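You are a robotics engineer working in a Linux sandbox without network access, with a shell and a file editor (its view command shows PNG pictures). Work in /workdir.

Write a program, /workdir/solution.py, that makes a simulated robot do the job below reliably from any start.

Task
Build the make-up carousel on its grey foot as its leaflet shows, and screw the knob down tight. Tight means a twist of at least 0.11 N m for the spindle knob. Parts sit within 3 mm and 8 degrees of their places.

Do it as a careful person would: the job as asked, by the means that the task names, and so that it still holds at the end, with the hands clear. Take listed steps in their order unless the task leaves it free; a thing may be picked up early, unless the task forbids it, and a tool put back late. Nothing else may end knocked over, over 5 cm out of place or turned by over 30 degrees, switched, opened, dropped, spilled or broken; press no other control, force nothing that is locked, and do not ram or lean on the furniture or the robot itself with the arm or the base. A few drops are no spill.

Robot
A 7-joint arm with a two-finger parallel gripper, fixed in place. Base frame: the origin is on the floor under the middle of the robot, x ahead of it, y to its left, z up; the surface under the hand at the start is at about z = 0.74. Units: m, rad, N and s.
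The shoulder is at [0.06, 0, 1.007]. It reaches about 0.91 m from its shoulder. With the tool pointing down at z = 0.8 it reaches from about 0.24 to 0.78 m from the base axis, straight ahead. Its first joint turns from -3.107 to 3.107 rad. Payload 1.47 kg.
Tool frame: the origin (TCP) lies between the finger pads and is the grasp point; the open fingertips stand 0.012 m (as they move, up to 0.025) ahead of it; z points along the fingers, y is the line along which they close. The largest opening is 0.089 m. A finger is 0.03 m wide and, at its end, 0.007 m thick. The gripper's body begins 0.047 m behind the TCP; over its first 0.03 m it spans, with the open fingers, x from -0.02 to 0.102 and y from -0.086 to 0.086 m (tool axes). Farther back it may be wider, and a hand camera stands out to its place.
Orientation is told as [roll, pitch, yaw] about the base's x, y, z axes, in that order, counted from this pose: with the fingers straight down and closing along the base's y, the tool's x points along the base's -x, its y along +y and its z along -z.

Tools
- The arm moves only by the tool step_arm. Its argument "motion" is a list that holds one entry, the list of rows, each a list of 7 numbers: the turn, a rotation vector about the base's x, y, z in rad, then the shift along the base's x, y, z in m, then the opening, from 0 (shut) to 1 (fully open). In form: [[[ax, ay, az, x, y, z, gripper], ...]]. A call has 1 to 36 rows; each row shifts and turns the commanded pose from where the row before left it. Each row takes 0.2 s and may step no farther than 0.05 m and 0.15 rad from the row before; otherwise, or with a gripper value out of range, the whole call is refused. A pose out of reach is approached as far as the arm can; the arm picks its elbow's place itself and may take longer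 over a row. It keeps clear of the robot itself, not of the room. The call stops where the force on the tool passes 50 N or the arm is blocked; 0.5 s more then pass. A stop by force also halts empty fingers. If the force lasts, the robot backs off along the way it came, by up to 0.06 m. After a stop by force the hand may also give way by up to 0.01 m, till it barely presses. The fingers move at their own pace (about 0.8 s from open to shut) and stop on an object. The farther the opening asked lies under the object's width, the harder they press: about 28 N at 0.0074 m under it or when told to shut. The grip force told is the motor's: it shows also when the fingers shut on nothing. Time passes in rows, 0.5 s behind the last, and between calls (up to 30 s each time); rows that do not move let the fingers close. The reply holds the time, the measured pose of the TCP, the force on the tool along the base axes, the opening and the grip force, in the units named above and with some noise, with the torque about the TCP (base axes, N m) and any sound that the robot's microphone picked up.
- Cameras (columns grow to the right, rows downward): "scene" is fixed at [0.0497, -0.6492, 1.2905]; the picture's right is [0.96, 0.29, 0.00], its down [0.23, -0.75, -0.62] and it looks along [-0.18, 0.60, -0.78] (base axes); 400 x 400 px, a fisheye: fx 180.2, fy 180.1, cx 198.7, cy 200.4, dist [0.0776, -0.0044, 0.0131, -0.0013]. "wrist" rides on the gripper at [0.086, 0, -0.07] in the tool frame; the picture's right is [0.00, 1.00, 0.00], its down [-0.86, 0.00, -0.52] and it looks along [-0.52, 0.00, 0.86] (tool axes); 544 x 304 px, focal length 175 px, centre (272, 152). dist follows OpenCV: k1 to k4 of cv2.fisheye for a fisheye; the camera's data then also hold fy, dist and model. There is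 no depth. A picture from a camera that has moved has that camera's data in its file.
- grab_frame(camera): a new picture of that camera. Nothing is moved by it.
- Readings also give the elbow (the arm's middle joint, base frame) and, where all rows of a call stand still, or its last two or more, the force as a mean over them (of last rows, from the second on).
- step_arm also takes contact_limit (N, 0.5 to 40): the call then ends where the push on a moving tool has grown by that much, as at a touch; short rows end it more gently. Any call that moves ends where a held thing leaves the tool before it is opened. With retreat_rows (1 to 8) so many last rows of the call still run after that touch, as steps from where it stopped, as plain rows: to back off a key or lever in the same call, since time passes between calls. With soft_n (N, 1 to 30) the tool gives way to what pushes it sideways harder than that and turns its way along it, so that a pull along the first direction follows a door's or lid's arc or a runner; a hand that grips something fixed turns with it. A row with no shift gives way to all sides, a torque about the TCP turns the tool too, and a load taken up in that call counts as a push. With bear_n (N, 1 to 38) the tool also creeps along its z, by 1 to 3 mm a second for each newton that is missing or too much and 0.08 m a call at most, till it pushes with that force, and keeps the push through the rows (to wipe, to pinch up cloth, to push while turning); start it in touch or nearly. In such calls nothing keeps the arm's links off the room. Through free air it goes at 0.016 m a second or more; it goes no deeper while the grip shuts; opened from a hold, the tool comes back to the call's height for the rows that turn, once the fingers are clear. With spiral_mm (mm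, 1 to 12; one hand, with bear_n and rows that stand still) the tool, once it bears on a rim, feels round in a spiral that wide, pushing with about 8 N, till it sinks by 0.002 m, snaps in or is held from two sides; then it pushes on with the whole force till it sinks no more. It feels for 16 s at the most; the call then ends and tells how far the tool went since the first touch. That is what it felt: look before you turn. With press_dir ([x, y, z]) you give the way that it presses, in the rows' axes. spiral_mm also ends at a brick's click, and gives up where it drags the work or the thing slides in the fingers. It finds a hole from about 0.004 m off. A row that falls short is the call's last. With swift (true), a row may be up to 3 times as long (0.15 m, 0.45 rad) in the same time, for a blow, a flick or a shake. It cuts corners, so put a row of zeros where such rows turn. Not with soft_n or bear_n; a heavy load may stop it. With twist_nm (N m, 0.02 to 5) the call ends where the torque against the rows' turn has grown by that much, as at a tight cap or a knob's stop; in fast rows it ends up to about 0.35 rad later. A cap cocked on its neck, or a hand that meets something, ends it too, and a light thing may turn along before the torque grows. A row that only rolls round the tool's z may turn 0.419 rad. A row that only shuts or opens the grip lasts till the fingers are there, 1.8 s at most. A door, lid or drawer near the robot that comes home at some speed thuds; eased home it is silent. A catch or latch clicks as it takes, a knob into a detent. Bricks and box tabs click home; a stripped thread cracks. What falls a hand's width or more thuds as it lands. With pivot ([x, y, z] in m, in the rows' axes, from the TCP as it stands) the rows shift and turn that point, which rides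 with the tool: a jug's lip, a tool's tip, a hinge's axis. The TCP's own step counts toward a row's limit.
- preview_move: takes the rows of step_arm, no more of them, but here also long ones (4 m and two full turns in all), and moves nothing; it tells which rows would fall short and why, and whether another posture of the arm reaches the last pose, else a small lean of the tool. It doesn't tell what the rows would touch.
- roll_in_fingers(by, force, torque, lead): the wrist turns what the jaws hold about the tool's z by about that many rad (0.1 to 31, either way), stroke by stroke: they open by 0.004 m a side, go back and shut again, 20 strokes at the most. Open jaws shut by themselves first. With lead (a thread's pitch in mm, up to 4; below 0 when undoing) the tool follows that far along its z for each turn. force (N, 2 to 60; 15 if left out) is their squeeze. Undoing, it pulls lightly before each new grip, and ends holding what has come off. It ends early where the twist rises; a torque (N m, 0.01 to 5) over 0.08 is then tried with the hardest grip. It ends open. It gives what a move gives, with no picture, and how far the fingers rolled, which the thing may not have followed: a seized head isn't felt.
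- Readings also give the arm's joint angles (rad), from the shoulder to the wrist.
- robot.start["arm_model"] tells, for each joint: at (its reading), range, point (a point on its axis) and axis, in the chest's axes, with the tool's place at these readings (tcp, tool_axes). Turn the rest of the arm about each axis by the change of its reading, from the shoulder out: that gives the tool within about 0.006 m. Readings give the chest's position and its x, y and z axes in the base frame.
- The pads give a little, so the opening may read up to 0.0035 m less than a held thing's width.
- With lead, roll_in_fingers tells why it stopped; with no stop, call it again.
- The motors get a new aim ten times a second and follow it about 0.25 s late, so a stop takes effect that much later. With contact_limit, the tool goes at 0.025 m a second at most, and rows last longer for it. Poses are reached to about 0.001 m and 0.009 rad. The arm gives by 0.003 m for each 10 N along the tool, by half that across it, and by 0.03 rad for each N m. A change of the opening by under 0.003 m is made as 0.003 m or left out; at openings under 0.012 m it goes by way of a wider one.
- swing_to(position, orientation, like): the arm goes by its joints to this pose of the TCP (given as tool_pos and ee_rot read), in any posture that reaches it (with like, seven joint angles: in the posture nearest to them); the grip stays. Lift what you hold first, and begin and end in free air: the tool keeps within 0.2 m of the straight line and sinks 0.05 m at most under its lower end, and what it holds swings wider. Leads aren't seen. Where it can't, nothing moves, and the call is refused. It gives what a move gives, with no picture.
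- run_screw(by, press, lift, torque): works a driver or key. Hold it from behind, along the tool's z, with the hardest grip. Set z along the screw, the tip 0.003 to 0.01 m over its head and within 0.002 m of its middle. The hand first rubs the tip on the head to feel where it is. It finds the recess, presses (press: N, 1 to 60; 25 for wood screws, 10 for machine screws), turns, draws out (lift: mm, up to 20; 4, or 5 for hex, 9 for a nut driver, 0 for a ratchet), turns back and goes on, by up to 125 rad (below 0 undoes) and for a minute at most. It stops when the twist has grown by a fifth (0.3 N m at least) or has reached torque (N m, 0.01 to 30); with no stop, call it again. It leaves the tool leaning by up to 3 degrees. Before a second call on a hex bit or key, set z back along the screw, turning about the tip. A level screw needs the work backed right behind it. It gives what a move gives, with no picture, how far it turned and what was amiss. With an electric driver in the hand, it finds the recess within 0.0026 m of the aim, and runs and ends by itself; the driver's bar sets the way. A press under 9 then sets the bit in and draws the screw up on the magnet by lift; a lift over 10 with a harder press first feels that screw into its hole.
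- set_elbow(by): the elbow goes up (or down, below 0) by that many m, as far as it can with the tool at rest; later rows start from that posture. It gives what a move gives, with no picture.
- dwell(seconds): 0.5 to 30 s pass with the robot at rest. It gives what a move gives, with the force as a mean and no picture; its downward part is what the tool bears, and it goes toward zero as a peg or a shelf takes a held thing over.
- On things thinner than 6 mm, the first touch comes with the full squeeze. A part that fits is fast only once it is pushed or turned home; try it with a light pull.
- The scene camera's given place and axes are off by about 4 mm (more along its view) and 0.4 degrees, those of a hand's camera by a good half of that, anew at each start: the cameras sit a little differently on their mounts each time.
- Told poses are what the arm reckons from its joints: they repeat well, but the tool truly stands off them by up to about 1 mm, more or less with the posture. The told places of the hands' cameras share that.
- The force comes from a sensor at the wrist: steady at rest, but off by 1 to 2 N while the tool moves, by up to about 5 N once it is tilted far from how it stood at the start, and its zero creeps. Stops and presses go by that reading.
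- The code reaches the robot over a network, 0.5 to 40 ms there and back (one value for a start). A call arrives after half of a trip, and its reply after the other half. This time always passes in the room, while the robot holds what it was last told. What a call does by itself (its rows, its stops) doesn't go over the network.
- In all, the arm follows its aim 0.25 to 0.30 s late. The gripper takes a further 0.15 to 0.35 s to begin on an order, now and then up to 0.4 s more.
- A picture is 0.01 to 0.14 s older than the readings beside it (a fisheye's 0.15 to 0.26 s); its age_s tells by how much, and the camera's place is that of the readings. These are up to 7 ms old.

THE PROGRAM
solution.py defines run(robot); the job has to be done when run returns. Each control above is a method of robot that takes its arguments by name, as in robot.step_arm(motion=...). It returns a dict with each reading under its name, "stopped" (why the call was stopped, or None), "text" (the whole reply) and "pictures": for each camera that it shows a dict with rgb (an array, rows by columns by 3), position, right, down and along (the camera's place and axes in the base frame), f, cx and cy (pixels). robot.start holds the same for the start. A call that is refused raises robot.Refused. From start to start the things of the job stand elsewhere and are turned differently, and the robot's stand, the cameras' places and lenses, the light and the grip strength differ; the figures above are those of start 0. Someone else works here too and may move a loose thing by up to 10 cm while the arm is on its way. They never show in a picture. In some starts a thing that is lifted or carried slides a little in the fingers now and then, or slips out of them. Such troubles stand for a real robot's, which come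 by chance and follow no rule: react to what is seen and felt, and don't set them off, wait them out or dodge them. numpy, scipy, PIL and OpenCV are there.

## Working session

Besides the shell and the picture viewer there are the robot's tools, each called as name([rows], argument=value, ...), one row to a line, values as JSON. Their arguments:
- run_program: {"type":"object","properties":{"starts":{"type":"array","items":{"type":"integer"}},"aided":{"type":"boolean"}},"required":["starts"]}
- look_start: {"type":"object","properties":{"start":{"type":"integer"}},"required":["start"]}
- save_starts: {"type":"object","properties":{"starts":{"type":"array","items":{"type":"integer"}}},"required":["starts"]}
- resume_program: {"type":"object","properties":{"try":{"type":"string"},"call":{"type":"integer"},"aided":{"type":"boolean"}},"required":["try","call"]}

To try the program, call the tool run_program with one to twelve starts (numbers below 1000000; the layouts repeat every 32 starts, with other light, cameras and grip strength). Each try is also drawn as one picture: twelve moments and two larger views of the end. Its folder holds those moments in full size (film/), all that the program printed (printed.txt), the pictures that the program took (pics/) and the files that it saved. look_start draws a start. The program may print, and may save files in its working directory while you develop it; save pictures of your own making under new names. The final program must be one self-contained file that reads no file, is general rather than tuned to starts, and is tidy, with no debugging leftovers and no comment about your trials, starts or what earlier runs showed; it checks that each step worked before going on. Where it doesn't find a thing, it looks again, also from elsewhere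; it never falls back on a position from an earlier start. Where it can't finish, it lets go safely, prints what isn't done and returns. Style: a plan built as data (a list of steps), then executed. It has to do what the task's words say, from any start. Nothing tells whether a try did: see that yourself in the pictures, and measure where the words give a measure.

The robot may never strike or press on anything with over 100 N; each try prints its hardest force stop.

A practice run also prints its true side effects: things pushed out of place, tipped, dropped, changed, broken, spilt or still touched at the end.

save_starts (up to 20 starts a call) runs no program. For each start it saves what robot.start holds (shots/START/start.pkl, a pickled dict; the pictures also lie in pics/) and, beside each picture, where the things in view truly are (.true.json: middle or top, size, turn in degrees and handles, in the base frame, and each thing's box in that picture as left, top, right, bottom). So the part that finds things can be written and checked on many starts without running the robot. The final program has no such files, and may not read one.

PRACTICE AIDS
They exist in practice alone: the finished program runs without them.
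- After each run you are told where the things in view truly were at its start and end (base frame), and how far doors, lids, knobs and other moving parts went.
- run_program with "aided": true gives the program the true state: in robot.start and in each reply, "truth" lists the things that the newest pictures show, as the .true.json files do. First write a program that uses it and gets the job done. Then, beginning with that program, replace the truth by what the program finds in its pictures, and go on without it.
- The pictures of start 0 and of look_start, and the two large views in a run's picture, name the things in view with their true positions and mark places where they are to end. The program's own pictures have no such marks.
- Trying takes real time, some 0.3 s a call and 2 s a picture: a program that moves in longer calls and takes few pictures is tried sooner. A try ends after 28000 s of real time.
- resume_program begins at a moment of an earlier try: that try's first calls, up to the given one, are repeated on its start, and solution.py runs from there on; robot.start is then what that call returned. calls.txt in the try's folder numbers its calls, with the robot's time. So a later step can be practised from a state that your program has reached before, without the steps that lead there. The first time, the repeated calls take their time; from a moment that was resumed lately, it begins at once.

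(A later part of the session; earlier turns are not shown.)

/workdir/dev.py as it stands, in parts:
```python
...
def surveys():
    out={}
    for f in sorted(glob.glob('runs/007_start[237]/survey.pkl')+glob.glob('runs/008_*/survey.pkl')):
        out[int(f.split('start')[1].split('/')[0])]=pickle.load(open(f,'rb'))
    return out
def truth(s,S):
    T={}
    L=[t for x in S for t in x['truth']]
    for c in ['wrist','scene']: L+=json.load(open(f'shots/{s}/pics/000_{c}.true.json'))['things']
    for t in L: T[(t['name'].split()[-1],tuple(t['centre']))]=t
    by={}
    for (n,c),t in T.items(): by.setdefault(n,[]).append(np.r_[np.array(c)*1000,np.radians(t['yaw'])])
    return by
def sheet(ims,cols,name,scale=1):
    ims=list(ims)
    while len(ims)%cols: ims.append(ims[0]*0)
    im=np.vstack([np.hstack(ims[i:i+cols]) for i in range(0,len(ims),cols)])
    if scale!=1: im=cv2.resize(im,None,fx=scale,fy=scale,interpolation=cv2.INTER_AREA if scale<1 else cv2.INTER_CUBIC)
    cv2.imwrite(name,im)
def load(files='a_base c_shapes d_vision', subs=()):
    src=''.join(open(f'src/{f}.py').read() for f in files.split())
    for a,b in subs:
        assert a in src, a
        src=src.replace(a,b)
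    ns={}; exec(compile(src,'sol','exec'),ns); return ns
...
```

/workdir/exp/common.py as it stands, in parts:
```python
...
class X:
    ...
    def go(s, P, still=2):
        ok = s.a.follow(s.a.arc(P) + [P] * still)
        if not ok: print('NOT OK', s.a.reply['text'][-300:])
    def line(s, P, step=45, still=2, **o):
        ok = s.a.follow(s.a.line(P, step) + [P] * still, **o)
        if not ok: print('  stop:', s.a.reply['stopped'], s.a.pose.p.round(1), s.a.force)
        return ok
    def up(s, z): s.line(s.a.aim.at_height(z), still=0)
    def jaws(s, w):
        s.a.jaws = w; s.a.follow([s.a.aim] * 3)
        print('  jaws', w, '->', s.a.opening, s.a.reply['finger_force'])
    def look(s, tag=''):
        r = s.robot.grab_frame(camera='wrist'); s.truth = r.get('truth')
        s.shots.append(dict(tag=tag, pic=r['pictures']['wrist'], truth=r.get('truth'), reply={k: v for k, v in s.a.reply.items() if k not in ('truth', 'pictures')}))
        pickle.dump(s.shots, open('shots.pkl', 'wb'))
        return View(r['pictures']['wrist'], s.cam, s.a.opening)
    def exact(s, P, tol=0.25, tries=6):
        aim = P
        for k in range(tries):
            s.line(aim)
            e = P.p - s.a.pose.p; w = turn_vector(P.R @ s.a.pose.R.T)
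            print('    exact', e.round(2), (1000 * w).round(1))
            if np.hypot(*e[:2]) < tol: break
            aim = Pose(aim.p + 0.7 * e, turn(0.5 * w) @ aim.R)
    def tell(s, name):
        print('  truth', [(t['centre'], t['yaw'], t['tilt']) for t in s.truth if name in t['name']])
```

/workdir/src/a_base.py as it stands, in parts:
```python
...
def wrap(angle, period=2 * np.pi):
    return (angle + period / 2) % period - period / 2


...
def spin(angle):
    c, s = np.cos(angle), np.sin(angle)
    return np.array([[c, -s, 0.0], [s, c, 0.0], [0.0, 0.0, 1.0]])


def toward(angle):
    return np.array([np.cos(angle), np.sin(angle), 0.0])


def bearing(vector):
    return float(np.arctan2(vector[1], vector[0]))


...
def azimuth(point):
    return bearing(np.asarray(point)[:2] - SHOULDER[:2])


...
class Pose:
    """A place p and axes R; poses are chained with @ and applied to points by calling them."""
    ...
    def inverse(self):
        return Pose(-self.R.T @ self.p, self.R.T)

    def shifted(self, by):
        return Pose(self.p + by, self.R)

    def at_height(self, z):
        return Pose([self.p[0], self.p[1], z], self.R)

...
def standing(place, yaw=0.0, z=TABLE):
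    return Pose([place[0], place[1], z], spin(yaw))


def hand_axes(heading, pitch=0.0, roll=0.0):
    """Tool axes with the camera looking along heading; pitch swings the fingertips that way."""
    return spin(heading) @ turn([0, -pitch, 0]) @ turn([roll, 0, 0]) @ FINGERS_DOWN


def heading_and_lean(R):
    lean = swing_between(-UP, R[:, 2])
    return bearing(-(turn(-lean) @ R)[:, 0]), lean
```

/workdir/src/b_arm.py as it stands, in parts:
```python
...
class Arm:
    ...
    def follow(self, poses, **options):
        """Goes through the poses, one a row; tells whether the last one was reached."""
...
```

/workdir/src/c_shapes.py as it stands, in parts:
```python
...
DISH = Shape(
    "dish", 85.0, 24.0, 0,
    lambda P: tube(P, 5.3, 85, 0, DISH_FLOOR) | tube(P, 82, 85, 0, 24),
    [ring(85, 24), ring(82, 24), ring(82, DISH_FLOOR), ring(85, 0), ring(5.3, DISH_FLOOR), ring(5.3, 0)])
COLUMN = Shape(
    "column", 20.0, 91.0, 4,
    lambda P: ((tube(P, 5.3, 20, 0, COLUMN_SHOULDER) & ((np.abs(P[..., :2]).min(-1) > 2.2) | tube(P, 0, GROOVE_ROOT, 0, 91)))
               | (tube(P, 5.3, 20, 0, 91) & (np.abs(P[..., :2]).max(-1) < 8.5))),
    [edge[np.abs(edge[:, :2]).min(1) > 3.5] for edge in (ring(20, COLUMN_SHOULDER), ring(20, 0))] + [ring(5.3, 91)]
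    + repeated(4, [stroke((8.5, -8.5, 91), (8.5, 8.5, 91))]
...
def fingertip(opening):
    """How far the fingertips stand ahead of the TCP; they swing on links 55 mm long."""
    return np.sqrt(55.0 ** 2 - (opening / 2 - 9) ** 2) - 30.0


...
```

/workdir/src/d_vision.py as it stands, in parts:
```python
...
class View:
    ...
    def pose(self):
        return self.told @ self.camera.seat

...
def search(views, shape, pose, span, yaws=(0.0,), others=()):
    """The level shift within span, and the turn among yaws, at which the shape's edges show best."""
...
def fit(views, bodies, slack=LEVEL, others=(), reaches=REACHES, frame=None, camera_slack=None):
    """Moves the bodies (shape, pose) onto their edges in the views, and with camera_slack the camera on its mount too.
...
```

run_program(starts=[0], aided=true)

```text
start 0: the program ran to its end; ended at 95 s after 67 calls; force stops 0; side effects: none; picture: runs/009_start0/film.png
truly, at the start (base frame, m): carousel foot middle [0.451, -0.114, 0.812], turned -179.0 degrees; turntable dish middle [0.329, 0.072, 0.752], turned -173.0 degrees; grooved column middle [0.469, -0.54, 0.785], turned 91.0 degrees; dish divider middle [0.515, -0.335, 0.775], turned -180.0 degrees; dish divider middle [0.515, -0.375, 0.775], turned -180.0 degrees; dish divider middle [0.515, -0.415, 0.775], turned -180.0 degrees; dish divider middle [0.515, -0.455, 0.775], turned -180.0 degrees; cup deck middle [0.519, 0.053, 0.748], turned -92.0 degrees; brush cup middle [0.445, -0.262, 0.762], turned -164.0 degrees; brush cup middle [0.286, -0.587, 0.762], turned 48.0 degrees; brush cup middle [0.554, -0.221, 0.762], turned 180.0 degrees; brush cup middle [0.421, -0.358, 0.762], turned -134.0 degrees; bearing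 ball middle [0.294, -0.1, 0.748], turned -92.0 degrees; bearing ball middle [0.389, -0.462, 0.748], turned -108.0 degrees; bearing ball middle [0.29, -0.155, 0.748], turned -34.0 degrees; bearing ball middle [0.368, -0.405, 0.748], turned 172.0 degrees
truly, at the end (base frame, m): carousel foot middle [0.451, -0.114, 0.812], turned -179.0 degrees; turntable dish middle [0.329, 0.072, 0.752], turned -173.0 degrees; grooved column middle [0.469, -0.54, 0.785], turned 91.0 degrees; dish divider middle [0.515, -0.335, 0.775], turned -180.0 degrees; dish divider middle [0.515, -0.375, 0.775], turned -180.0 degrees; dish divider middle [0.515, -0.415, 0.775], turned -180.0 degrees; dish divider middle [0.515, -0.455, 0.775], turned -180.0 degrees; cup deck middle [0.519, 0.053, 0.748], turned -92.0 degrees; brush cup middle [0.445, -0.262, 0.762], turned -164.0 degrees; brush cup middle [0.286, -0.587, 0.762], turned 48.0 degrees; brush cup middle [0.554, -0.221, 0.762], turned 180.0 degrees; brush cup middle [0.421, -0.358, 0.762], turned -134.0 degrees; bearing ball middle [0.498, -0.113, 0.76], turned -100.0 degrees; bearing ball middle [0.428, -0.156, 0.76], turned -154.0 degrees; bearing ball middle [0.476, -0.155, 0.76], turned 112.0 degrees; bearing ball middle [0.385, -0.294, 0.748], turned -16.0 degrees
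foot [ 450.82201154 -113.99388502  740.00000118] -3.1243020517764784 [0.62267616]
{(0.389, -0.462, 0.748), (0.29, -0.155, 0.748), (0.294, -0.1, 0.748), (0.368, -0.405, 0.748)}
ball [ 7.55158660e-01 -3.47654892e-01 -3.16962314e-08] [0.53731004]
  jaws 10 -> 15.8 16.4
  z [ 294.5 -100.4  766.8] [ 0.  -0.1  0. ]
  stop: stopped in row 2: the force on the tool changed by as much as was asked; the commanded pose now lies on the row's line, as far along as the tool got [ 404.1 -116.   801.5] [-2.6  0.9  3.6]
  at [ 1.27081348 -1.17620745 61.5       ] [-2.6  0.9  3.6]
  jaws 26 -> 26.4 0.0
  truth [([0.402, -0.115, 0.76], 89.0, 26), ([0.389, -0.462, 0.748], -108.0, 0), ([0.385, -0.294, 0.748], -16.0, 0)]
ball [ 4.87569598e-01 -5.12336833e+00 -2.35407924e-08] [0.29042833]
  jaws 10 -> 15.8 17.4
  z [ 289.1 -159.7  766.6] [ 0.1 -0.2  0.2]
  stop: stopped in row 2: the force on the tool changed by as much as was asked; the commanded pose now lies on the row's line, as far along as the tool got [ 426.6 -155.3  802.9] [ 0.  -0.1  0.3]
  at [-0.94432004  0.67184445 62.9       ] [ 0.  -0.1  0.3]
  jaws 26 -> 26.4 0.1
  truth [([0.402, -0.115, 0.76], 89.0, 25), ([0.389, -0.462, 0.748], -108.0, 0), ([0.428, -0.156, 0.76], -154.0, 22)]
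ball [ 1.76715672e+00 -3.50097086e-01  3.57348426e-08] [0.51318387]
  jaws 10 -> 15.8 17.0
  z [ 369.3 -404.9  766.7] [ 0.1 -0.2  0.1]
  stop: stopped in row 2: the force on the tool changed by as much as was asked; the commanded pose now lies on the row's line, as far along as the tool got [ 476.1 -155.   802.5] [-0.3  0.   0.7]
  at [ 0.56285494  0.14193692 62.5       ] [-0.3  0.   0.7]
  jaws 26 -> 26.4 0.1
  truth [([0.389, -0.462, 0.748], -108.0, 0), ([0.428, -0.156, 0.76], -154.0, 22), ([0.476, -0.155, 0.76], 112.0, 18), ([0.385, -0.294, 0.748], -16.0, 0)]
ball [ 4.22906661e+00  2.10057591e+00 -2.19390586e-08] [0.37690084]
  jaws 10 -> 15.8 16.5
  z [ 392.  -459.4  766.8] [ 0.  -0.3  0.2]
  stop: stopped in row 3: the force on the tool changed by as much as was asked; the commanded pose now lies on the row's line, as far along as the tool got [ 498.3 -113.5  802.4] [0.4 0.2 1.6]
  at [-0.51483656 -0.33602251 62.4       ] [0.4 0.2 1.6]
  jaws 26 -> 26.4 0.1
  truth [([0.498, -0.113, 0.76], -100.0, 30), ([0.476, -0.155, 0.76], 112.0, 18), ([0.385, -0.294, 0.748], -16.0, 0), ([0.322, -0.364, 0.748], -33.0, 0)]
```

```bash
cd /workdir && cat > exp/e2.py <<'E'

def run(robot):
    x = X(robot); a = x.a
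    S = np.array([451, -114, 884.]); az = azimuth(S)
    R = hand_axes(az + np.pi)
    x.go(Pose([451, -114, 960], R)); x.jaws(16)
    out = []
    for px, py in [(-22, 0), (-27, 0), (-33, 0), (-40, 0), (-46, 0), (-50, 0), (-54, 0), (-58, 0), (-64, 0), (-30, 30), (-40, 30), (-30, 45), (-40, 45), (-25, 60), (0, 28), (0, 36), (0, 45), (0, 55), (0, 62), (0, 70),
                   (25, 0), (33, 0), (45, 0), (60, 0), (75, 0), (90, 0), (100, 0), (108, 0), (116, 0), (60, 25), (60, 40), (90, 25), (90, 40), (90, 52), (35, 35), (35, 50)]:
        P = S - R @ [px, py, 0]
        x.line(Pose([*P[:2], 920], R), still=0)
        x.line(Pose([*P[:2], 880], R), still=1)
        ok = a.follow(a.line(Pose([*P[:2], 788 if np.hypot(px, py) < 100 else 800], R), 2.5), contact_limit=3)
        out.append((px, py, None if ok else round(884 - a.pose.p[2], 1)))
        x.line(a.aim.at_height(920), still=0)
    print(out)
E
cat src/a_base.py src/b_arm.py src/c_shapes.py src/d_vision.py exp/common.py exp/e2.py > solution.py
python - <<'E'
import pickle,sys
sys.path.insert(0,'/workdir')
from dev import *
S=pickle.load(open('runs/009_start0/shots.pkl','rb'))
sheet([x['pic']['rgb'][...,::-1] for x in S[1:10]],3,'v/a.png')
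E
```

```text
(no output)
```

run_program(starts=[0], aided=true)

```text
start 0: the program ran to its end; ended at 356 s after 161 calls; force stops 0; side effects: none; picture: runs/010_start0/film.png
truly, at the start (base frame, m): carousel foot middle [0.451, -0.114, 0.812], turned -179.0 degrees; turntable dish middle [0.329, 0.072, 0.752], turned -173.0 degrees; grooved column middle [0.469, -0.54, 0.785], turned 91.0 degrees; dish divider middle [0.515, -0.335, 0.775], turned -180.0 degrees; dish divider middle [0.515, -0.375, 0.775], turned -180.0 degrees; dish divider middle [0.515, -0.415, 0.775], turned -180.0 degrees; dish divider middle [0.515, -0.455, 0.775], turned -180.0 degrees; cup deck middle [0.519, 0.053, 0.748], turned -92.0 degrees; brush cup middle [0.445, -0.262, 0.762], turned -164.0 degrees; brush cup middle [0.286, -0.587, 0.762], turned 48.0 degrees; brush cup middle [0.554, -0.221, 0.762], turned 180.0 degrees; brush cup middle [0.421, -0.358, 0.762], turned -134.0 degrees; bearing ball middle [0.294, -0.1, 0.748], turned -92.0 degrees; bearing ball middle [0.389, -0.462, 0.748], turned -108.0 degrees; bearing ball middle [0.29, -0.155, 0.748], turned -34.0 degrees; bearing ball middle [0.368, -0.405, 0.748], turned 172.0 degrees
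truly, at the end (base frame, m): carousel foot middle [0.451, -0.114, 0.812], turned -179.0 degrees; turntable dish middle [0.329, 0.072, 0.752], turned -173.0 degrees; grooved column middle [0.469, -0.54, 0.785], turned 91.0 degrees; dish divider middle [0.515, -0.335, 0.775], turned -180.0 degrees; dish divider middle [0.515, -0.375, 0.775], turned -180.0 degrees; dish divider middle [0.515, -0.415, 0.775], turned -180.0 degrees; dish divider middle [0.515, -0.455, 0.775], turned -180.0 degrees; cup deck middle [0.519, 0.053, 0.748], turned -92.0 degrees; brush cup middle [0.445, -0.262, 0.762], turned -164.0 degrees; brush cup middle [0.286, -0.587, 0.762], turned 48.0 degrees; brush cup middle [0.554, -0.221, 0.762], turned 180.0 degrees; brush cup middle [0.421, -0.358, 0.762], turned -134.0 degrees; bearing ball middle [0.294, -0.1, 0.748], turned -92.0 degrees; bearing ball middle [0.389, -0.462, 0.748], turned -108.0 degrees; bearing ball middle [0.29, -0.155, 0.748], turned -34.0 degrees; bearing ball middle [0.368, -0.405, 0.748], turned 172.0 degrees
  jaws 16 -> 15.8 0.0
[(-22, 0, np.float64(51.0)), (-27, 0, np.float64(73.8)), (-33, 0, np.float64(81.5)), (-40, 0, np.float64(81.7)), (-46, 0, np.float64(81.7)), (-50, 0, np.float64(81.6)), (-54, 0, np.float64(81.5)), (-58, 0, np.float64(81.6)), (-64, 0, None), (-30, 30, None), (-40, 30, None), (-30, 45, np.float64(97.6)), (-40, 45, None), (-25, 60, None), (0, 28, np.float64(18.7)), (0, 36, np.float64(26.2)), (0, 45, np.float64(31.9)), (0, 55, np.float64(37.0)), (0, 62, np.float64(39.7)), (0, 70, None), (25, 0, np.float64(46.6)), (33, 0, np.float64(58.1)), (45, 0, None), (60, 0, None), (75, 0, np.float64(76.2)), (90, 0, np.float64(67.4)), (100, 0, np.float64(69.0)), (108, 0, np.float64(80.4)), (116, 0, None), (60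, 25, None), (60, 40, None), (90, 25, None), (90, 40, None), (90, 52, None), (35, 35, None), (35, 50, np.float64(97.6))]
```

View /workdir/v/a.png

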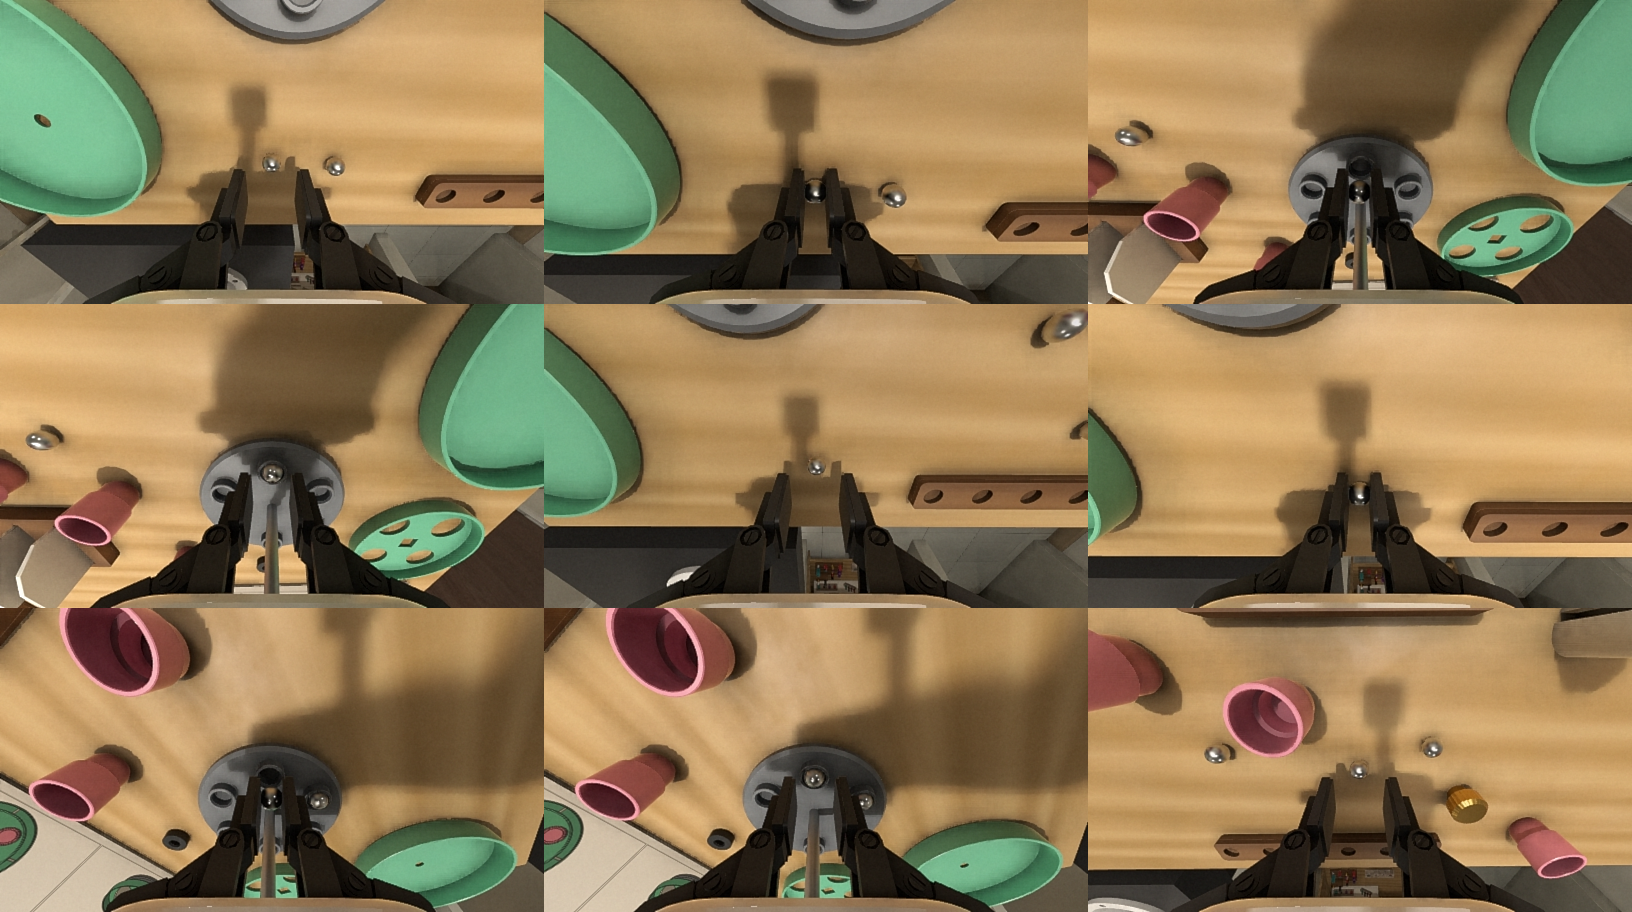

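```bash
cd /workdir
python - <<'E'
from dev import *
S=surveys()[0]; T=truth(0,S)
for k,v in T.items(): print(k,[tuple(np.round(x,2)) for x in np.array(v).tolist()])
E
cat > exp/e3.py <<'E'

def run(robot):
    x = X(robot); a = x.a
    F = standing((450.8, -114), -3.1243); az = azimuth(F.p)
    balls = [(294, -100), (290, -155), (368, -405), (389, -462), (385, -294), (322, -364)]
    x.go(Pose([400, -200, 1000], hand_axes(az + np.pi)))
    for k, b in enumerate(balls):
        a.jaws = 30
        R = hand_axes(np.pi)
        x.go(Pose([*b, 930], R), 0)
        z = 740 + fingertip(16) + 2
        x.line(Pose([*b, z + 10], R)); x.line(Pose([*b, z], R), step=3, contact_limit=5)
        x.jaws(8); x.up(930)
        d = F.R @ toward(k * np.pi / 3); S = F.p + 48 * d
        h = min([bearing(-d) + s * np.pi / 4 for s in (-1, 1)], key=lambda h: abs(wrap(h - az - np.pi)))
        R = hand_axes(h)
        x.go(Pose([*S[:2], 930], R), 0); x.line(Pose([*S[:2], 830], R))
        x.line(Pose([*S[:2], 740 + 19 + fingertip(16)], R), step=3, contact_limit=4); print('  at', a.pose.p - [*S[:2], 740], a.force)
        if k == 0:
            x.look('seat'); x.line(Pose([*S[:2], 740 + 10 + fingertip(16)], R), step=0.5, contact_limit=3); print('  touch', a.pose.p - [*S[:2], 740], a.force, fingertip(16))
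            x.line(a.aim.shifted([0, 0, 2]))
        x.jaws(22); x.up(930)
    x.look('balls'); x.tell('ball')
    D = standing((329, 72)); R = hand_axes(np.pi / 2 + np.pi * 0 + 0.6)
    P = D.p + 83.5 * toward(0.6 + np.pi) 
    a.jaws = 24
    x.go(Pose([*P[:2], 930], R)); x.line(Pose([*P[:2], 820], R)); v = x.look('dish')
    (D,), q = fit([v], [(DISH, search([v], DISH, D, 4))]); print('dish', D.p, q)
    P = D.p + 83.5 * toward(0.6 + np.pi)
    x.line(Pose([*P[:2], 740 + 7 + 25], R), step=4, contact_limit=5); x.look('open'); x.jaws(0); v = x.look('shut'); print(a.force, a.reply['torque'])
    (D,), q = fit([v], [(DISH, D)]); print('dish', D.p, q); G = a.pose.inverse() @ D
    x.up(930); x.line(a.aim); v = x.look('lifted'); print(a.force, a.reply['torque']); x.tell('turntable')
    (D,), q = fit([v], [(DISH, a.pose @ G)], slack=(2, 2, 2, .05, .05, .01)); print('dish', D.p - (a.pose @ G).p, D.tilt, q)
E
cat src/a_base.py src/b_arm.py src/c_shapes.py src/d_vision.py exp/common.py exp/e3.py > solution.py
```

```text
foot [(np.float64(451.0), np.float64(-114.0), np.float64(812.0), np.float64(-3.12))]
dish [(np.float64(329.0), np.float64(72.0), np.float64(752.0), np.float64(-3.02))]
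column [(np.float64(469.0), np.float64(-540.0), np.float64(785.0), np.float64(1.59))]
divider [(np.float64(515.0), np.float64(-335.0), np.float64(775.0), np.float64(-3.14)), (np.float64(515.0), np.float64(-375.0), np.float64(775.0), np.float64(-3.14)), (np.float64(515.0), np.float64(-415.0), np.float64(775.0), np.float64(-3.14)), (np.float64(515.0), np.float64(-455.0), np.float64(775.0), np.float64(-3.14))]
deck [(np.float64(519.0), np.float64(53.0), np.float64(748.0), np.float64(-1.61))]
cup [(np.float64(445.0), np.float64(-262.0), np.float64(762.0), np.float64(-2.86)), (np.float64(286.0), np.float64(-587.0), np.float64(762.0), np.float64(0.84)), (np.float64(554.0), np.float64(-221.0), np.float64(762.0), np.float64(3.14)), (np.float64(421.0), np.float64(-358.0), np.float64(762.0), np.float64(-2.34))]
ball [(np.float64(294.0), np.float64(-100.0), np.float64(748.0), np.float64(-1.61)), (np.float64(389.0), np.float64(-462.0), np.float64(748.0), np.float64(-1.88)), (np.float64(368.0), np.float64(-405.0), np.float64(748.0), np.float64(3.0)), (np.float64(385.0), np.float64(-294.0), np.float64(748.0), np.float64(-0.28)), (np.float64(290.0), np.float64(-155.0), np.float64(748.0), np.float64(-0.59)), (np.float64(322.0), np.float64(-364.0), np.float64(748.0), np.float64(-0.58))]
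collar [(np.float64(574.0), np.float64(-119.0), np.float64(745.0), np.float64(-2.84))]
knob [(np.float64(335.0), np.float64(-499.0), np.float64(753.0), np.float64(-0.44))]
```

run_program(starts=[0], aided=true)

```text
start 0: the program ran to its end; ended at 144 s after 75 calls; force stops 0; side effects: cs dish is still touched; picture: runs/011_start0/film.png
truly, at the start (base frame, m): carousel foot middle [0.451, -0.114, 0.812], turned -179.0 degrees; turntable dish middle [0.329, 0.072, 0.752], turned -173.0 degrees; grooved column middle [0.469, -0.54, 0.785], turned 91.0 degrees; dish divider middle [0.515, -0.335, 0.775], turned -180.0 degrees; dish divider middle [0.515, -0.375, 0.775], turned -180.0 degrees; dish divider middle [0.515, -0.415, 0.775], turned -180.0 degrees; dish divider middle [0.515, -0.455, 0.775], turned -180.0 degrees; cup deck middle [0.519, 0.053, 0.748], turned -92.0 degrees; brush cup middle [0.445, -0.262, 0.762], turned -164.0 degrees; brush cup middle [0.286, -0.587, 0.762], turned 48.0 degrees; brush cup middle [0.554, -0.221, 0.762], turned 180.0 degrees; brush cup middle [0.421, -0.358, 0.762], turned -134.0 degrees; bearing ball middle [0.294, -0.1, 0.748], turned -92.0 degrees; bearing ball middle [0.389, -0.462, 0.748], turned -108.0 degrees; bearing ball middle [0.29, -0.155, 0.748], turned -34.0 degrees; bearing ball middle [0.368, -0.405, 0.748], turned 172.0 degrees
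truly, at the end (base frame, m): carousel foot middle [0.451, -0.114, 0.812], turned -179.0 degrees; turntable dish middle [0.327, 0.074, 0.91], turned -173.0 degrees; grooved column middle [0.469, -0.54, 0.785], turned 91.0 degrees; dish divider middle [0.515, -0.335, 0.775], turned -180.0 degrees; dish divider middle [0.515, -0.375, 0.775], turned -180.0 degrees; dish divider middle [0.515, -0.415, 0.775], turned -180.0 degrees; dish divider middle [0.515, -0.455, 0.775], turned -180.0 degrees; cup deck middle [0.519, 0.053, 0.748], turned -92.0 degrees; brush cup middle [0.445, -0.262, 0.762], turned -164.0 degrees; brush cup middle [0.286, -0.587, 0.762], turned 48.0 degrees; brush cup middle [0.554, -0.221, 0.762], turned 180.0 degrees; brush cup middle [0.421, -0.358, 0.762], turned -134.0 degrees; spindle collar middle [0.574, -0.119, 0.745], turned -163.0 degrees; spindle knob middle [0.335, -0.499, 0.753], turned -25.0 degrees; ball block middle [0.26, -0.37, 0.746], turned -90.0 degrees
ol changed by as much as was asked; the commanded pose now lies on the row's line, as far along as the tool got [ 403.4 -115.3  786.3] [ 0.  -0.1  0.8]
  at [ 0.59282332 -0.469994   46.3       ] [ 0.  -0.1  0.8]
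  stop: stopped in row 3: the force on the tool changed by as much as was asked; the commanded pose now lies on the row's line, as far along as the tool got [ 403.6 -115.3  786.3] [ 0.1 -0.1  0.1]
  touch [ 0.79282332 -0.469994   46.3       ] [ 0.1 -0.1  0.1] 24.99090833947008
  jaws 22 -> 22.4 0.0
  jaws 8 -> 15.8 20.9
  stop: stopped in row 17: the force on the tool changed by as much as was asked; the commanded pose now lies on the row's line, as far along as the tool got [ 427.8 -156.2  786.4] [-0.1  0.1  0.9]
  at [ 0.27760537 -0.22199281 46.4       ] [-0.1  0.1  0.9]
  jaws 22 -> 22.4 0.0
  jaws 8 -> 15.8 20.4
  stop: stopped in row 18: the force on the tool changed by as much as was asked; the commanded pose now lies on the row's line, as far along as the tool got [ 476.3 -155.4  786.4] [0.1 0.1 0.4]
  at [ 0.78478206 -0.25199881 46.4       ] [0.1 0.1 0.4]
  jaws 22 -> 22.4 0.0
  jaws 8 -> 15.8 20.6
  stop: stopped in row 17: the force on the tool changed by as much as was asked; the commanded pose now lies on the row's line, as far along as the tool got [ 498.8 -113.   786.2] [0.1 0.  0.6]
  at [7.17668199e-03 1.69993996e-01 4.62000000e+01] [0.1 0.  0.6]
  jaws 22 -> 22.1 0.0
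  jaws 8 -> 15.8 20.8
  stop: stopped in row 18: the force on the tool changed by as much as was asked; the commanded pose now lies on the row's line, as far along as the tool got [474.6 -72.6 786.5] [-0.1  0.   0.6]
  at [ 0.52239463 -0.57800719 46.5       ] [-0.1  0.   0.6]
  jaws 22 -> 22.4 0.1
  jaws 8 -> 15.8 20.3
  stop: stopped in row 18: the force on the tool changed by as much as was asked; the commanded pose now lies on the row's line, as far along as the tool got [426.7 -72.9 786.3] [ 0.  -0.1  0.5]
  at [ 0.61521794 -0.04800119 46.3       ] [ 0.  -0.1  0.5]
  jaws 22 -> 22.4 0.1
  truth [([0.403, -0.115, 0.76], 133.0, 0), ([0.499, -0.114, 0.76], -150.0, 16), ([0.428, -0.156, 0.76], -108.0, 2), ([0.476, -0.155, 0.76], 158.0, 6)]
dish [328.96892276  72.72936773 740.00000072] [0.76479526]
  jaws 0 -> 2.6 25.6
[ 0.  -0.1  0.2] [-0.02, 0.01, -0.02]
dish [327.90223395  73.03728254 740.0000091 ] [0.61679049]
[ 0.  -0.2 -0.9] [-0.02, 0.07, -0.01]
  truth [([0.327, 0.074, 0.91], -173.0, 1)]
dish [-0.03204985  0.11077206 -0.74915691] 0.00329893409479994 [0.59036899]
```

```bash
cd /workdir && tail -5 runs/011_start0/calls.txt && cat > exp/e4.py <<'E'

def run(robot):
    x = X(robot); a = x.a; a.jaws = 0
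    F = standing((450.8, -114), -3.1243); az = azimuth(F.p)
    v = x.look('start')
    (D,), q = fit([v], [(DISH, search([v], DISH, Pose([327.9, 73, 898]), 4))], slack=(2, 2, 2, .05, .05, .01)); G = a.pose.inverse() @ D; print(G.p, q)
    h = heading_and_lean(a.aim.R)[0]
    for off in [(0, 0), (0.9, 0), (0, -1.6), (2.5, 0)]:
        R = a.aim.R
        P = Pose(np.r_[F.p[:2] + off, 890] - R @ G.p, R)
        x.go(P.shifted([0, 0, 10])); x.exact(P); v = x.look('hover'); f0 = a.force
        (D,), q = fit([v], [(DISH, a.pose @ G)], slack=(2, 2, 2, .05, .05, .01)); print('dish', (D.p - F.p).round(2), round(D.tilt, 3), q)
        top = a.aim
        for dz in (10, 10, 10):
            ok = x.line(a.aim.shifted([0, 0, -dz]), step=1, still=1, contact_limit=3)
            v = x.look('down'); (D,), q = fit([v], [(DISH, a.pose @ G)], slack=(2, 2, 2, .05, .05, .01))
            print('   at', ((a.pose @ G).p - F.p).round(2), 'dish', (D.p - F.p).round(2), round(D.tilt, 3), q.round(2), (a.force - f0).round(1), a.reply['torque'], a.opening)
            if not ok: break
        x.line(top, step=10)
    x.tell('foot')
E
cat src/a_base.py src/b_arm.py src/c_shapes.py src/d_vision.py exp/common.py exp/e4.py > solution.py
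```

```text
71 141.9 s step_arm
72 141.9 s grab_frame
73 143.3 s step_arm
74 144.4 s step_arm
75 144.5 s grab_frame
```

resume_program(try="011_start0", call=74, aided=true)

```text
start 0: the program ran to its end; ended at 205 s after 54 calls; force stops 0; side effects: cs dish is still touched; picture: runs/012_start0/film.png
truly, at the start (base frame, m): carousel foot middle [0.451, -0.114, 0.812], turned -179.0 degrees; turntable dish middle [0.329, 0.072, 0.752], turned -173.0 degrees; grooved column middle [0.469, -0.54, 0.785], turned 91.0 degrees; dish divider middle [0.515, -0.335, 0.775], turned -180.0 degrees; dish divider middle [0.515, -0.375, 0.775], turned -180.0 degrees; dish divider middle [0.515, -0.415, 0.775], turned -180.0 degrees; dish divider middle [0.515, -0.455, 0.775], turned -180.0 degrees; cup deck middle [0.519, 0.053, 0.748], turned -92.0 degrees; brush cup middle [0.445, -0.262, 0.762], turned -164.0 degrees; brush cup middle [0.286, -0.587, 0.762], turned 48.0 degrees; brush cup middle [0.554, -0.221, 0.762], turned 180.0 degrees; brush cup middle [0.421, -0.358, 0.762], turned -134.0 degrees; bearing ball middle [0.294, -0.1, 0.748], turned -92.0 degrees; bearing ball middle [0.389, -0.462, 0.748], turned -108.0 degrees; bearing ball middle [0.29, -0.155, 0.748], turned -34.0 degrees; bearing ball middle [0.368, -0.405, 0.748], turned 172.0 degrees
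truly, at the end (base frame, m): carousel foot middle [0.451, -0.114, 0.812], turned -179.0 degrees; turntable dish middle [0.453, -0.115, 0.901], turned -172.0 degrees; grooved column middle [0.469, -0.54, 0.785], turned 91.0 degrees; dish divider middle [0.515, -0.335, 0.775], turned -180.0 degrees; dish divider middle [0.515, -0.375, 0.775], turned -180.0 degrees; dish divider middle [0.515, -0.415, 0.775], turned -180.0 degrees; dish divider middle [0.515, -0.455, 0.775], turned -180.0 degrees; cup deck middle [0.519, 0.053, 0.748], turned -92.0 degrees; brush cup middle [0.445, -0.262, 0.762], turned -164.0 degrees; brush cup middle [0.286, -0.587, 0.762], turned 48.0 degrees; brush cup middle [0.554, -0.221, 0.762], turned 180.0 degrees; brush cup middle [0.421, -0.358, 0.762], turned -134.0 degrees; bearing ball middle [0.428, -0.156, 0.76], turned -108.0 degrees; bearing ball middle [0.476, -0.155, 0.76], turned 158.0 degrees; spindle collar middle [0.574, -0.119, 0.745], turned -163.0 degrees; spindle knob middle [0.335, -0.499, 0.753], turned -25.0 degrees
07, 0.0] 2.6
   at [ -0.26  -0.34 129.99] dish [ -0.14  -0.43 129.56] 0.004 [0.67] [ 0.2  0.2 -0.1] [-0.02, 0.07, 0.0] 2.6
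   at [ -0.16  -0.14 120.09] dish [ 9.0000e-02 -5.4000e-01  1.1959e+02] 0.001 [0.67] [0.3 0.3 0. ] [-0.06, 0.07, -0.01] 2.6
    exact [-0.49  0.53  0.41] [-3.8  4.7  2. ]
    exact [-0.29 -0.17  0.31] [-1.5  1.4  2. ]
    exact [ 0.01 -0.27 -0.39] [-2.7  3.   2. ]
    exact [ 0.01 -0.37  0.01] [-1.5  1.4  2. ]
    exact [ 0.11  0.13 -0.09] [ 0.2 -1.1 -3. ]
dish [  0.99   0.15 149.24] 0.006 [0.52848635]
   at [  0.61  -0.23 140.01] dish [  0.75  -0.26 139.34] 0.007 [0.54] [-0.1  0.   0.3] [-0.06, 0.06, -0.01] 2.6
   at [  0.51  -0.52 130.09] dish [  0.67  -0.27 130.  ] 0.004 [0.67] [-1.4  0.2  1.5] [-0.01, 0.0, 0.05] 2.6
  stop: stopped in row 4: the force on the tool changed by as much as was asked; the commanded pose now lies on the row's line, as far along as the tool got [ 383.9 -162.5  901. ] [ 0.2  0.5 -1. ]
   at [  0.45  -0.37 128.82] dish [  0.56  -0.32 128.44] 0.002 [0.66] [0.1 0.4 0. ] [-0.07, 0.09, 0.01] 2.6
    exact [-0.13 -0.79 -0.31] [ 5.7 -2.1  6.1]
    exact [-0.33  0.31  0.09] [ 7.4 -1.   6.1]
    exact [-0.13  0.31 -0.21] [ 0.  -6.1 -2.9]
    exact [ 0.17 -0.69 -0.11] [-1.2 -0.8 -2.9]
    exact [-0.13  0.51  0.09] [-1.2 -0.8 -2.9]
    exact [-0.03  0.51  0.09] [-1.2 -0.8 -2.9]
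dish [ 1.1000e-01 -1.4200e+00  1.4915e+02] 0.007 [0.49457971]
   at [ -0.34  -1.77 139.81] dish [ -0.44  -1.73 139.49] 0.016 [0.67] [ 0.1  0.1 -0.2] [-0.07, 0.08, -0.01] 2.6
   at [ 5.0000e-02 -1.3000e+00  1.3104e+02] dish [  0.15  -1.12 131.  ] 0.003 [0.7] [-0.5  0.9  1.7] [0.07, -0.07, 0.08] 2.6
  stop: stopped in row 4: the force on the tool changed by as much as was asked; the commanded pose now lies on the row's line, as far along as the tool got [ 383.7 -162.6  902. ] [0.1 0.9 0.6]
   at [  0.24  -0.68 129.49] dish [  0.23  -0.68 129.41] 0.005 [0.46] [0.1 0.9 1.4] [0.04, -0.04, 0.04] 2.3
    exact [ 0.17  0.02 -0.23] [ 1.8 -3.   2.7]
dish [  2.38  -0.31 149.34] 0.009 [0.62971971]
   at [  1.76  -0.47 139.44] dish [  1.9   -0.5  139.18] 0.007 [0.69] [-0.3  0.2  0. ] [-0.06, 0.03, -0.01] 2.6
  stop: stopped in row 11: the force on the tool changed by as much as was asked; the commanded pose now lies on the row's line, as far along as the tool got [ 384.9 -162.2  904.4] [-0.2  0.5 -0.7]
   at [  1.33  -0.28 131.65] dish [  1.63  -0.49 131.83] 0.007 [0.69] [-0.3  0.6  0.2] [-0.07, 0.06, 0.02] 2.6
  truth [([0.451, -0.114, 0.812], -179.0, 0)]
```

```bash
cd /workdir && cat runs/012_start0/printed.txt | head -20; python - <<'E'
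from dev import *
S=pickle.load(open('runs/012_start0/shots.pkl','rb'))
sheet([S[i]['pic']['rgb'][...,::-1] for i in (1,4,8,9)],2,'v/a.png',1.5)
E
```

```text
[ -0.76726292 -82.94120822  31.76348509] [0.62574456]
    exact [-0.38  0.38 -0.12] [-4.5  3.   0. ]
    exact [-0.48  0.38 -0.22] [-4.5  3.   2. ]
    exact [-0.28 -0.32  0.38] [-2.2 -0.3  2. ]
    exact [-0.28 -0.32  0.38] [-2.2 -0.3  0. ]
    exact [ 1.02 -0.22 -0.22] [8.  0.7 0. ]
    exact [-0.38  0.48  0.08] [-1.1  1.6  2. ]
dish [  0.64  -0.51 149.52] 0.004 [0.63326853]
   at [ 1.3000e-01 -6.7000e-01  1.4019e+02] dish [  0.17  -0.2  139.53] 0.008 [0.53] [-0.1  0.2 -0.2] [-0.08, 0.07, 0.0] 2.6
   at [ -0.26  -0.34 129.99] dish [ -0.14  -0.43 129.56] 0.004 [0.67] [ 0.2  0.2 -0.1] [-0.02, 0.07, 0.0] 2.6
   at [ -0.16  -0.14 120.09] dish [ 9.0000e-02 -5.4000e-01  1.1959e+02] 0.001 [0.67] [0.3 0.3 0. ] [-0.06, 0.07, -0.01] 2.6
    exact [-0.49  0.53  0.41] [-3.8  4.7  2. ]
    exact [-0.29 -0.17  0.31] [-1.5  1.4  2. ]
    exact [ 0.01 -0.27 -0.39] [-2.7  3.   2. ]
    exact [ 0.01 -0.37  0.01] [-1.5  1.4  2. ]
    exact [ 0.11  0.13 -0.09] [ 0.2 -1.1 -3. ]
dish [  0.99   0.15 149.24] 0.006 [0.52848635]
   at [  0.61  -0.23 140.01] dish [  0.75  -0.26 139.34] 0.007 [0.54] [-0.1  0.   0.3] [-0.06, 0.06, -0.01] 2.6
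   at [  0.51  -0.52 130.09] dish [  0.67  -0.27 130.  ] 0.004 [0.67] [-1.4  0.2  1.5] [-0.01, 0.0, 0.05] 2.6
  stop: stopped in row 4: the force on the tool changed by as much as was asked; the commanded pose now lies on the row's line, as far along as the tool got [ 383.9 -162.5  901. ] [ 0.2  0.5 -1. ]
```

View /workdir/v/a.png

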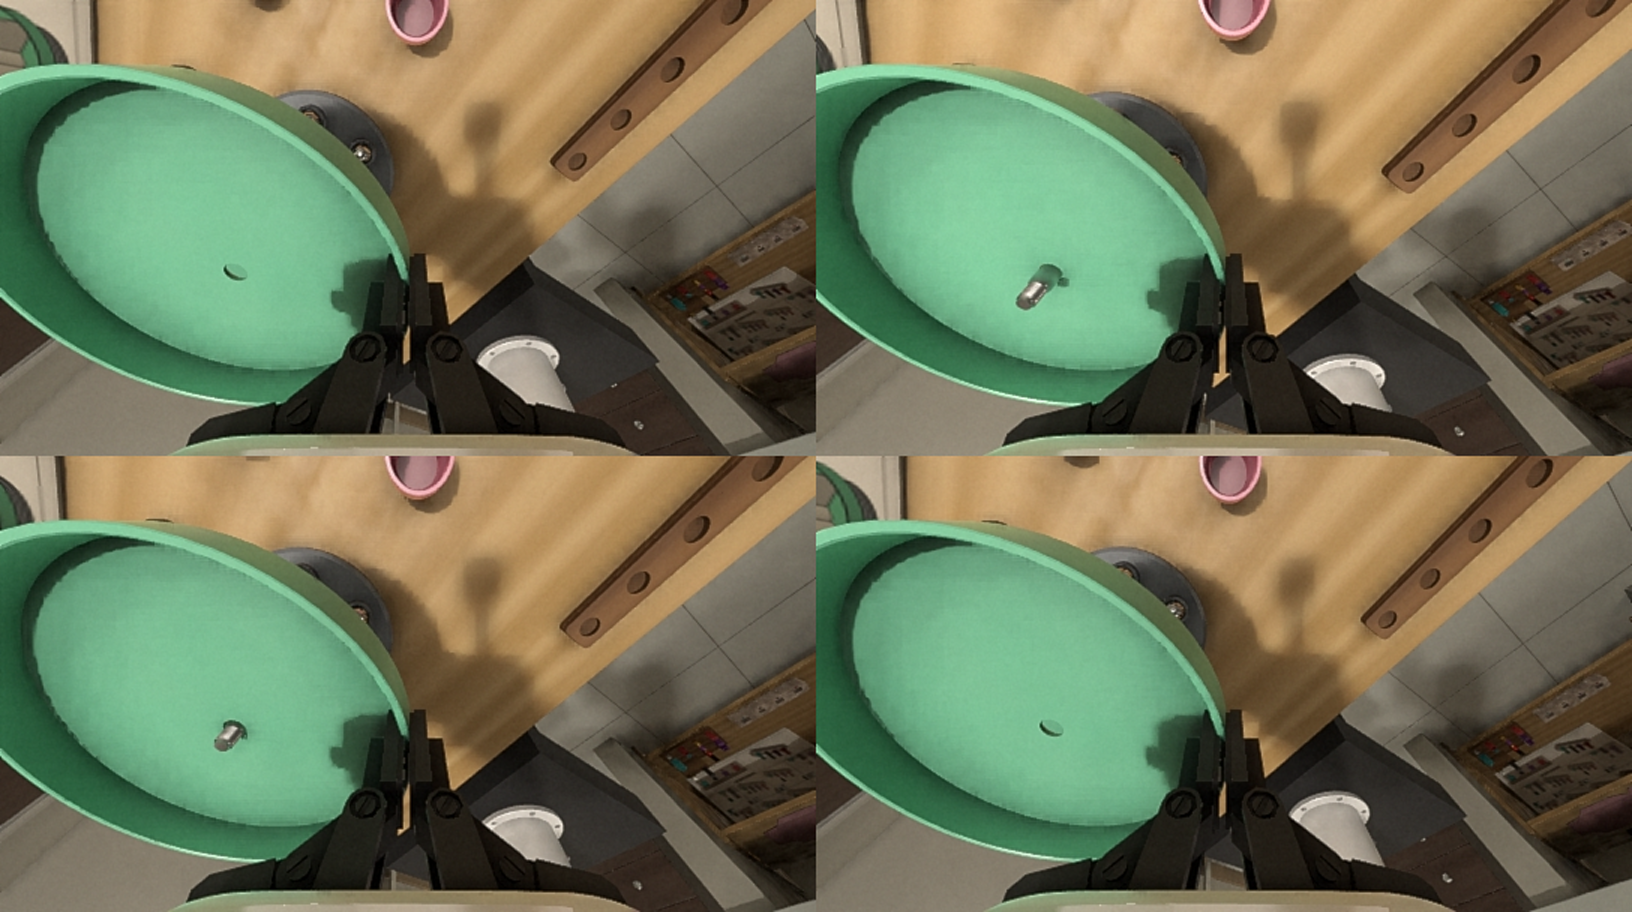

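```bash
cd /workdir && cat > exp/e5.py <<'E'

def run(robot):
    np.set_printoptions(suppress=True, precision=2)
    x = X(robot); a = x.a; a.jaws = 0
    F = standing((450.8, -114), -3.1243); az = azimuth(F.p)
    v = x.look('start')
    (D,), q = fit([v], [(DISH, search([v], DISH, Pose([327.9, 73, 898]), 4))], slack=(2, 2, 2, .05, .05, .01)); G = a.pose.inverse() @ D
    R = a.aim.R
    P = Pose(np.r_[F.p[:2] + (1.5, 0), 890] - R @ G.p, R)
    x.go(P.shifted([0, 0, 10])); x.line(P); f0 = a.force
    for dz in (20, 20, 30, 30, 20, 10):
        ok = x.line(a.aim.shifted([0, 0, -dz]), step=2, still=1, contact_limit=10)
        print('   at', ((a.pose @ G).p - F.p), (a.force - f0), a.reply['torque'], a.opening)
        if not ok: break
    x.look('dish down'); x.tell('foot'); x.tell('turntable')
    x.jaws(14); x.up(930); v = x.look('dish free'); x.tell('foot'); x.tell('turntable')
    # column
    C = standing((469, -540), 1.59); a.jaws = 60
    R = hand_axes(C.yaw + np.pi / 4 + np.pi / 2)
    x.go(Pose([*C.p[:2], 930], R)); x.line(Pose([*C.p[:2], 870], R)); v = x.look('column')
    (C,), q = fit([v], [(COLUMN, search([v], COLUMN, C, 3))]); print('column', C.p, C.yaw, q)
    x.line(Pose([*C.p[:2], 740 + 80], R), step=4, contact_limit=5); x.jaws(30); v = x.look('shut')
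    (C,), q = fit([v], [(COLUMN, C)]); print('column', C.p, C.yaw, q); G = a.pose.inverse() @ C
    x.up(980); x.line(a.aim); v = x.look('lifted'); print(a.force)
    (C,), q = fit([v], [(COLUMN, a.pose @ G)], slack=(2, .5, 2, .05, .05, .05)); print('column', C.p - (a.pose @ G).p, C.tilt, q)
    T = min([Pose([*F.p[:2], 890], spin(F.yaw + k * np.pi / 2)) @ G.inverse() for k in range(4)], key=lambda P: abs(wrap(heading_and_lean(P.R)[0] - az - np.pi)))
    x.go(T.shifted([0, 0, 10])); x.line(T); f0 = a.force; x.look('hover')
    for dz in (20, 20, 30, 30, 20, 10):
        ok = x.line(a.aim.shifted([0, 0, -dz]), step=2, still=1, contact_limit=10)
        print('   at', ((a.pose @ G).p - F.p), (a.force - f0), a.reply['torque'], a.opening)
        if not ok: break
    x.look('down'); x.jaws(56); x.up(930); x.line(a.aim); v = x.look('free'); x.tell('foot'); x.tell('turntable'); x.tell('column')
E
cat src/a_base.py src/b_arm.py src/c_shapes.py src/d_vision.py exp/common.py exp/e5.py > solution.py
```

```text
(no output)
```

resume_program(try="011_start0", call=74, aided=true)

```text
start 0: the program ran to its end; ended at 207 s after 37 calls; force stops 0; side effects: none; picture: runs/013_start0/film.png
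truly, at the start (base frame, m): carousel foot middle [0.451, -0.114, 0.812], turned -179.0 degrees; turntable dish middle [0.329, 0.072, 0.752], turned -173.0 degrees; grooved column middle [0.469, -0.54, 0.785], turned 91.0 degrees; dish divider middle [0.515, -0.335, 0.775], turned -180.0 degrees; dish divider middle [0.515, -0.375, 0.775], turned -180.0 degrees; dish divider middle [0.515, -0.415, 0.775], turned -180.0 degrees; dish divider middle [0.515, -0.455, 0.775], turned -180.0 degrees; cup deck middle [0.519, 0.053, 0.748], turned -92.0 degrees; brush cup middle [0.445, -0.262, 0.762], turned -164.0 degrees; brush cup middle [0.286, -0.587, 0.762], turned 48.0 degrees; brush cup middle [0.554, -0.221, 0.762], turned 180.0 degrees; brush cup middle [0.421, -0.358, 0.762], turned -134.0 degrees; bearing ball middle [0.294, -0.1, 0.748], turned -92.0 degrees; bearing ball middle [0.389, -0.462, 0.748], turned -108.0 degrees; bearing ball middle [0.29, -0.155, 0.748], turned -34.0 degrees; bearing ball middle [0.368, -0.405, 0.748], turned 172.0 degrees
truly, at the end (base frame, m): carousel foot middle [0.451, -0.114, 0.812], turned -179.0 degrees; turntable dish middle [0.452, -0.114, 0.78], turned -172.0 degrees; grooved column middle [0.451, -0.115, 0.817], turned 0.0 degrees; dish divider middle [0.515, -0.335, 0.775], turned -180.0 degrees; dish divider middle [0.515, -0.375, 0.775], turned -180.0 degrees; dish divider middle [0.515, -0.415, 0.775], turned -180.0 degrees; dish divider middle [0.515, -0.455, 0.775], turned -180.0 degrees; cup deck middle [0.519, 0.053, 0.748], turned -92.0 degrees; brush cup middle [0.445, -0.262, 0.762], turned -164.0 degrees; brush cup middle [0.286, -0.587, 0.762], turned 48.0 degrees; brush cup middle [0.554, -0.221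, 0.762], turned 180.0 degrees; brush cup middle [0.421, -0.358, 0.762], turned -134.0 degrees; spindle collar middle [0.574, -0.119, 0.745], turned -163.0 degrees; spindle knob middle [0.335, -0.499, 0.753], turned -25.0 degrees; carousel leaflet middle [0.736, -0.101, 0.873], turned -86.0 degrees; divider block middle [0.515, -0.395, 0.748], turned -90.0 degrees
   at [  1.42  -0.34 131.26] [-1.6 -0.3  2.1] [0.04, -0.03, 0.03] 2.6
   at [  0.78  -0.83 114.26] [-6.1 -1.2  7.4] [0.28, -0.34, 0.21] 5.6
   at [ 1.13 -0.2  80.73] [-3.6 -0.7  2.1] [0.03, 0.04, 0.12] 2.6
   at [ 0.98 -0.16 51.09] [-5.  -1.1  3.2] [0.06, 0.0, 0.15] 2.3
   at [ 1.12 -0.18 31.09] [-4.9 -1.   2.8] [0.06, 0.04, 0.16] 2.3
  stop: stopped in row 5: the force on the tool changed by as much as was asked; the commanded pose now lies on the row's line, as far along as the tool got [ 384.3 -161.9  799.7] [-1.8  0.7  1.8]
   at [ 1.2   0.13 28.32] [-2.   0.6  2.6] [0.04, 0.02, 0.13] 2.3
  truth [([0.451, -0.114, 0.812], -179.0, 0)]
  truth [([0.452, -0.114, 0.78], -172.0, 1)]
  jaws 14 -> 13.899999999999999 0.0
  truth [([0.451, -0.114, 0.812], -179.0, 0)]
  truth [([0.452, -0.114, 0.78], -172.0, 0)]
column [ 467.99 -540.38  740.  ] 1.5799217370832421 [0.8]
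  jaws 30 -> 38.3 27.5
column [ 467.82 -540.44  740.  ] 1.5807254827962414 [0.78]
[-0.1 -0.1 -0.4]
column [-0.03 -0.12  0.18] 0.00265567394084795 [0.77]
   at [  0.27   0.1  129.7 ] [ 0.5  0.1 -0.1] [-0.02, -0.04, -0.01] 38.3
   at [  0.62  -0.14 109.7 ] [ 0.1  0.1 -0.2] [-0.01, 0.01, -0.01] 38.3
   at [ 0.53 -0.15 79.8 ] [ 0.4  0.1 -0.4] [-0.04, -0.05, 0.0] 38.3
   at [ 0.63  0.25 50.1 ] [ 0.2 -0.4  0.1] [-0.03, -0.03, 0.0] 38.3
   at [ 0.53 -0.05 32.  ] [-1.1 -0.9  4.9] [-0.03, -0.02, -0.01] 38.3
  stop: stopped in row 4: the force on the tool changed by as much as was asked; the commanded pose now lies on the row's line, as far along as the tool got [ 452.3 -114.6  851.9] [-0.6  0.4  1.5]
   at [ 0.72 -0.14 32.1 ] [-0.7  0.4  1.6] [0.02, -0.04, -0.01] 38.3
  jaws 56 -> 55.4 0.0
  truth [([0.451, -0.114, 0.812], -179.0, 0)]
  truth [([0.452, -0.114, 0.78], -172.0, 0)]
  truth [([0.451, -0.115, 0.817], 0.0, 0)]
```

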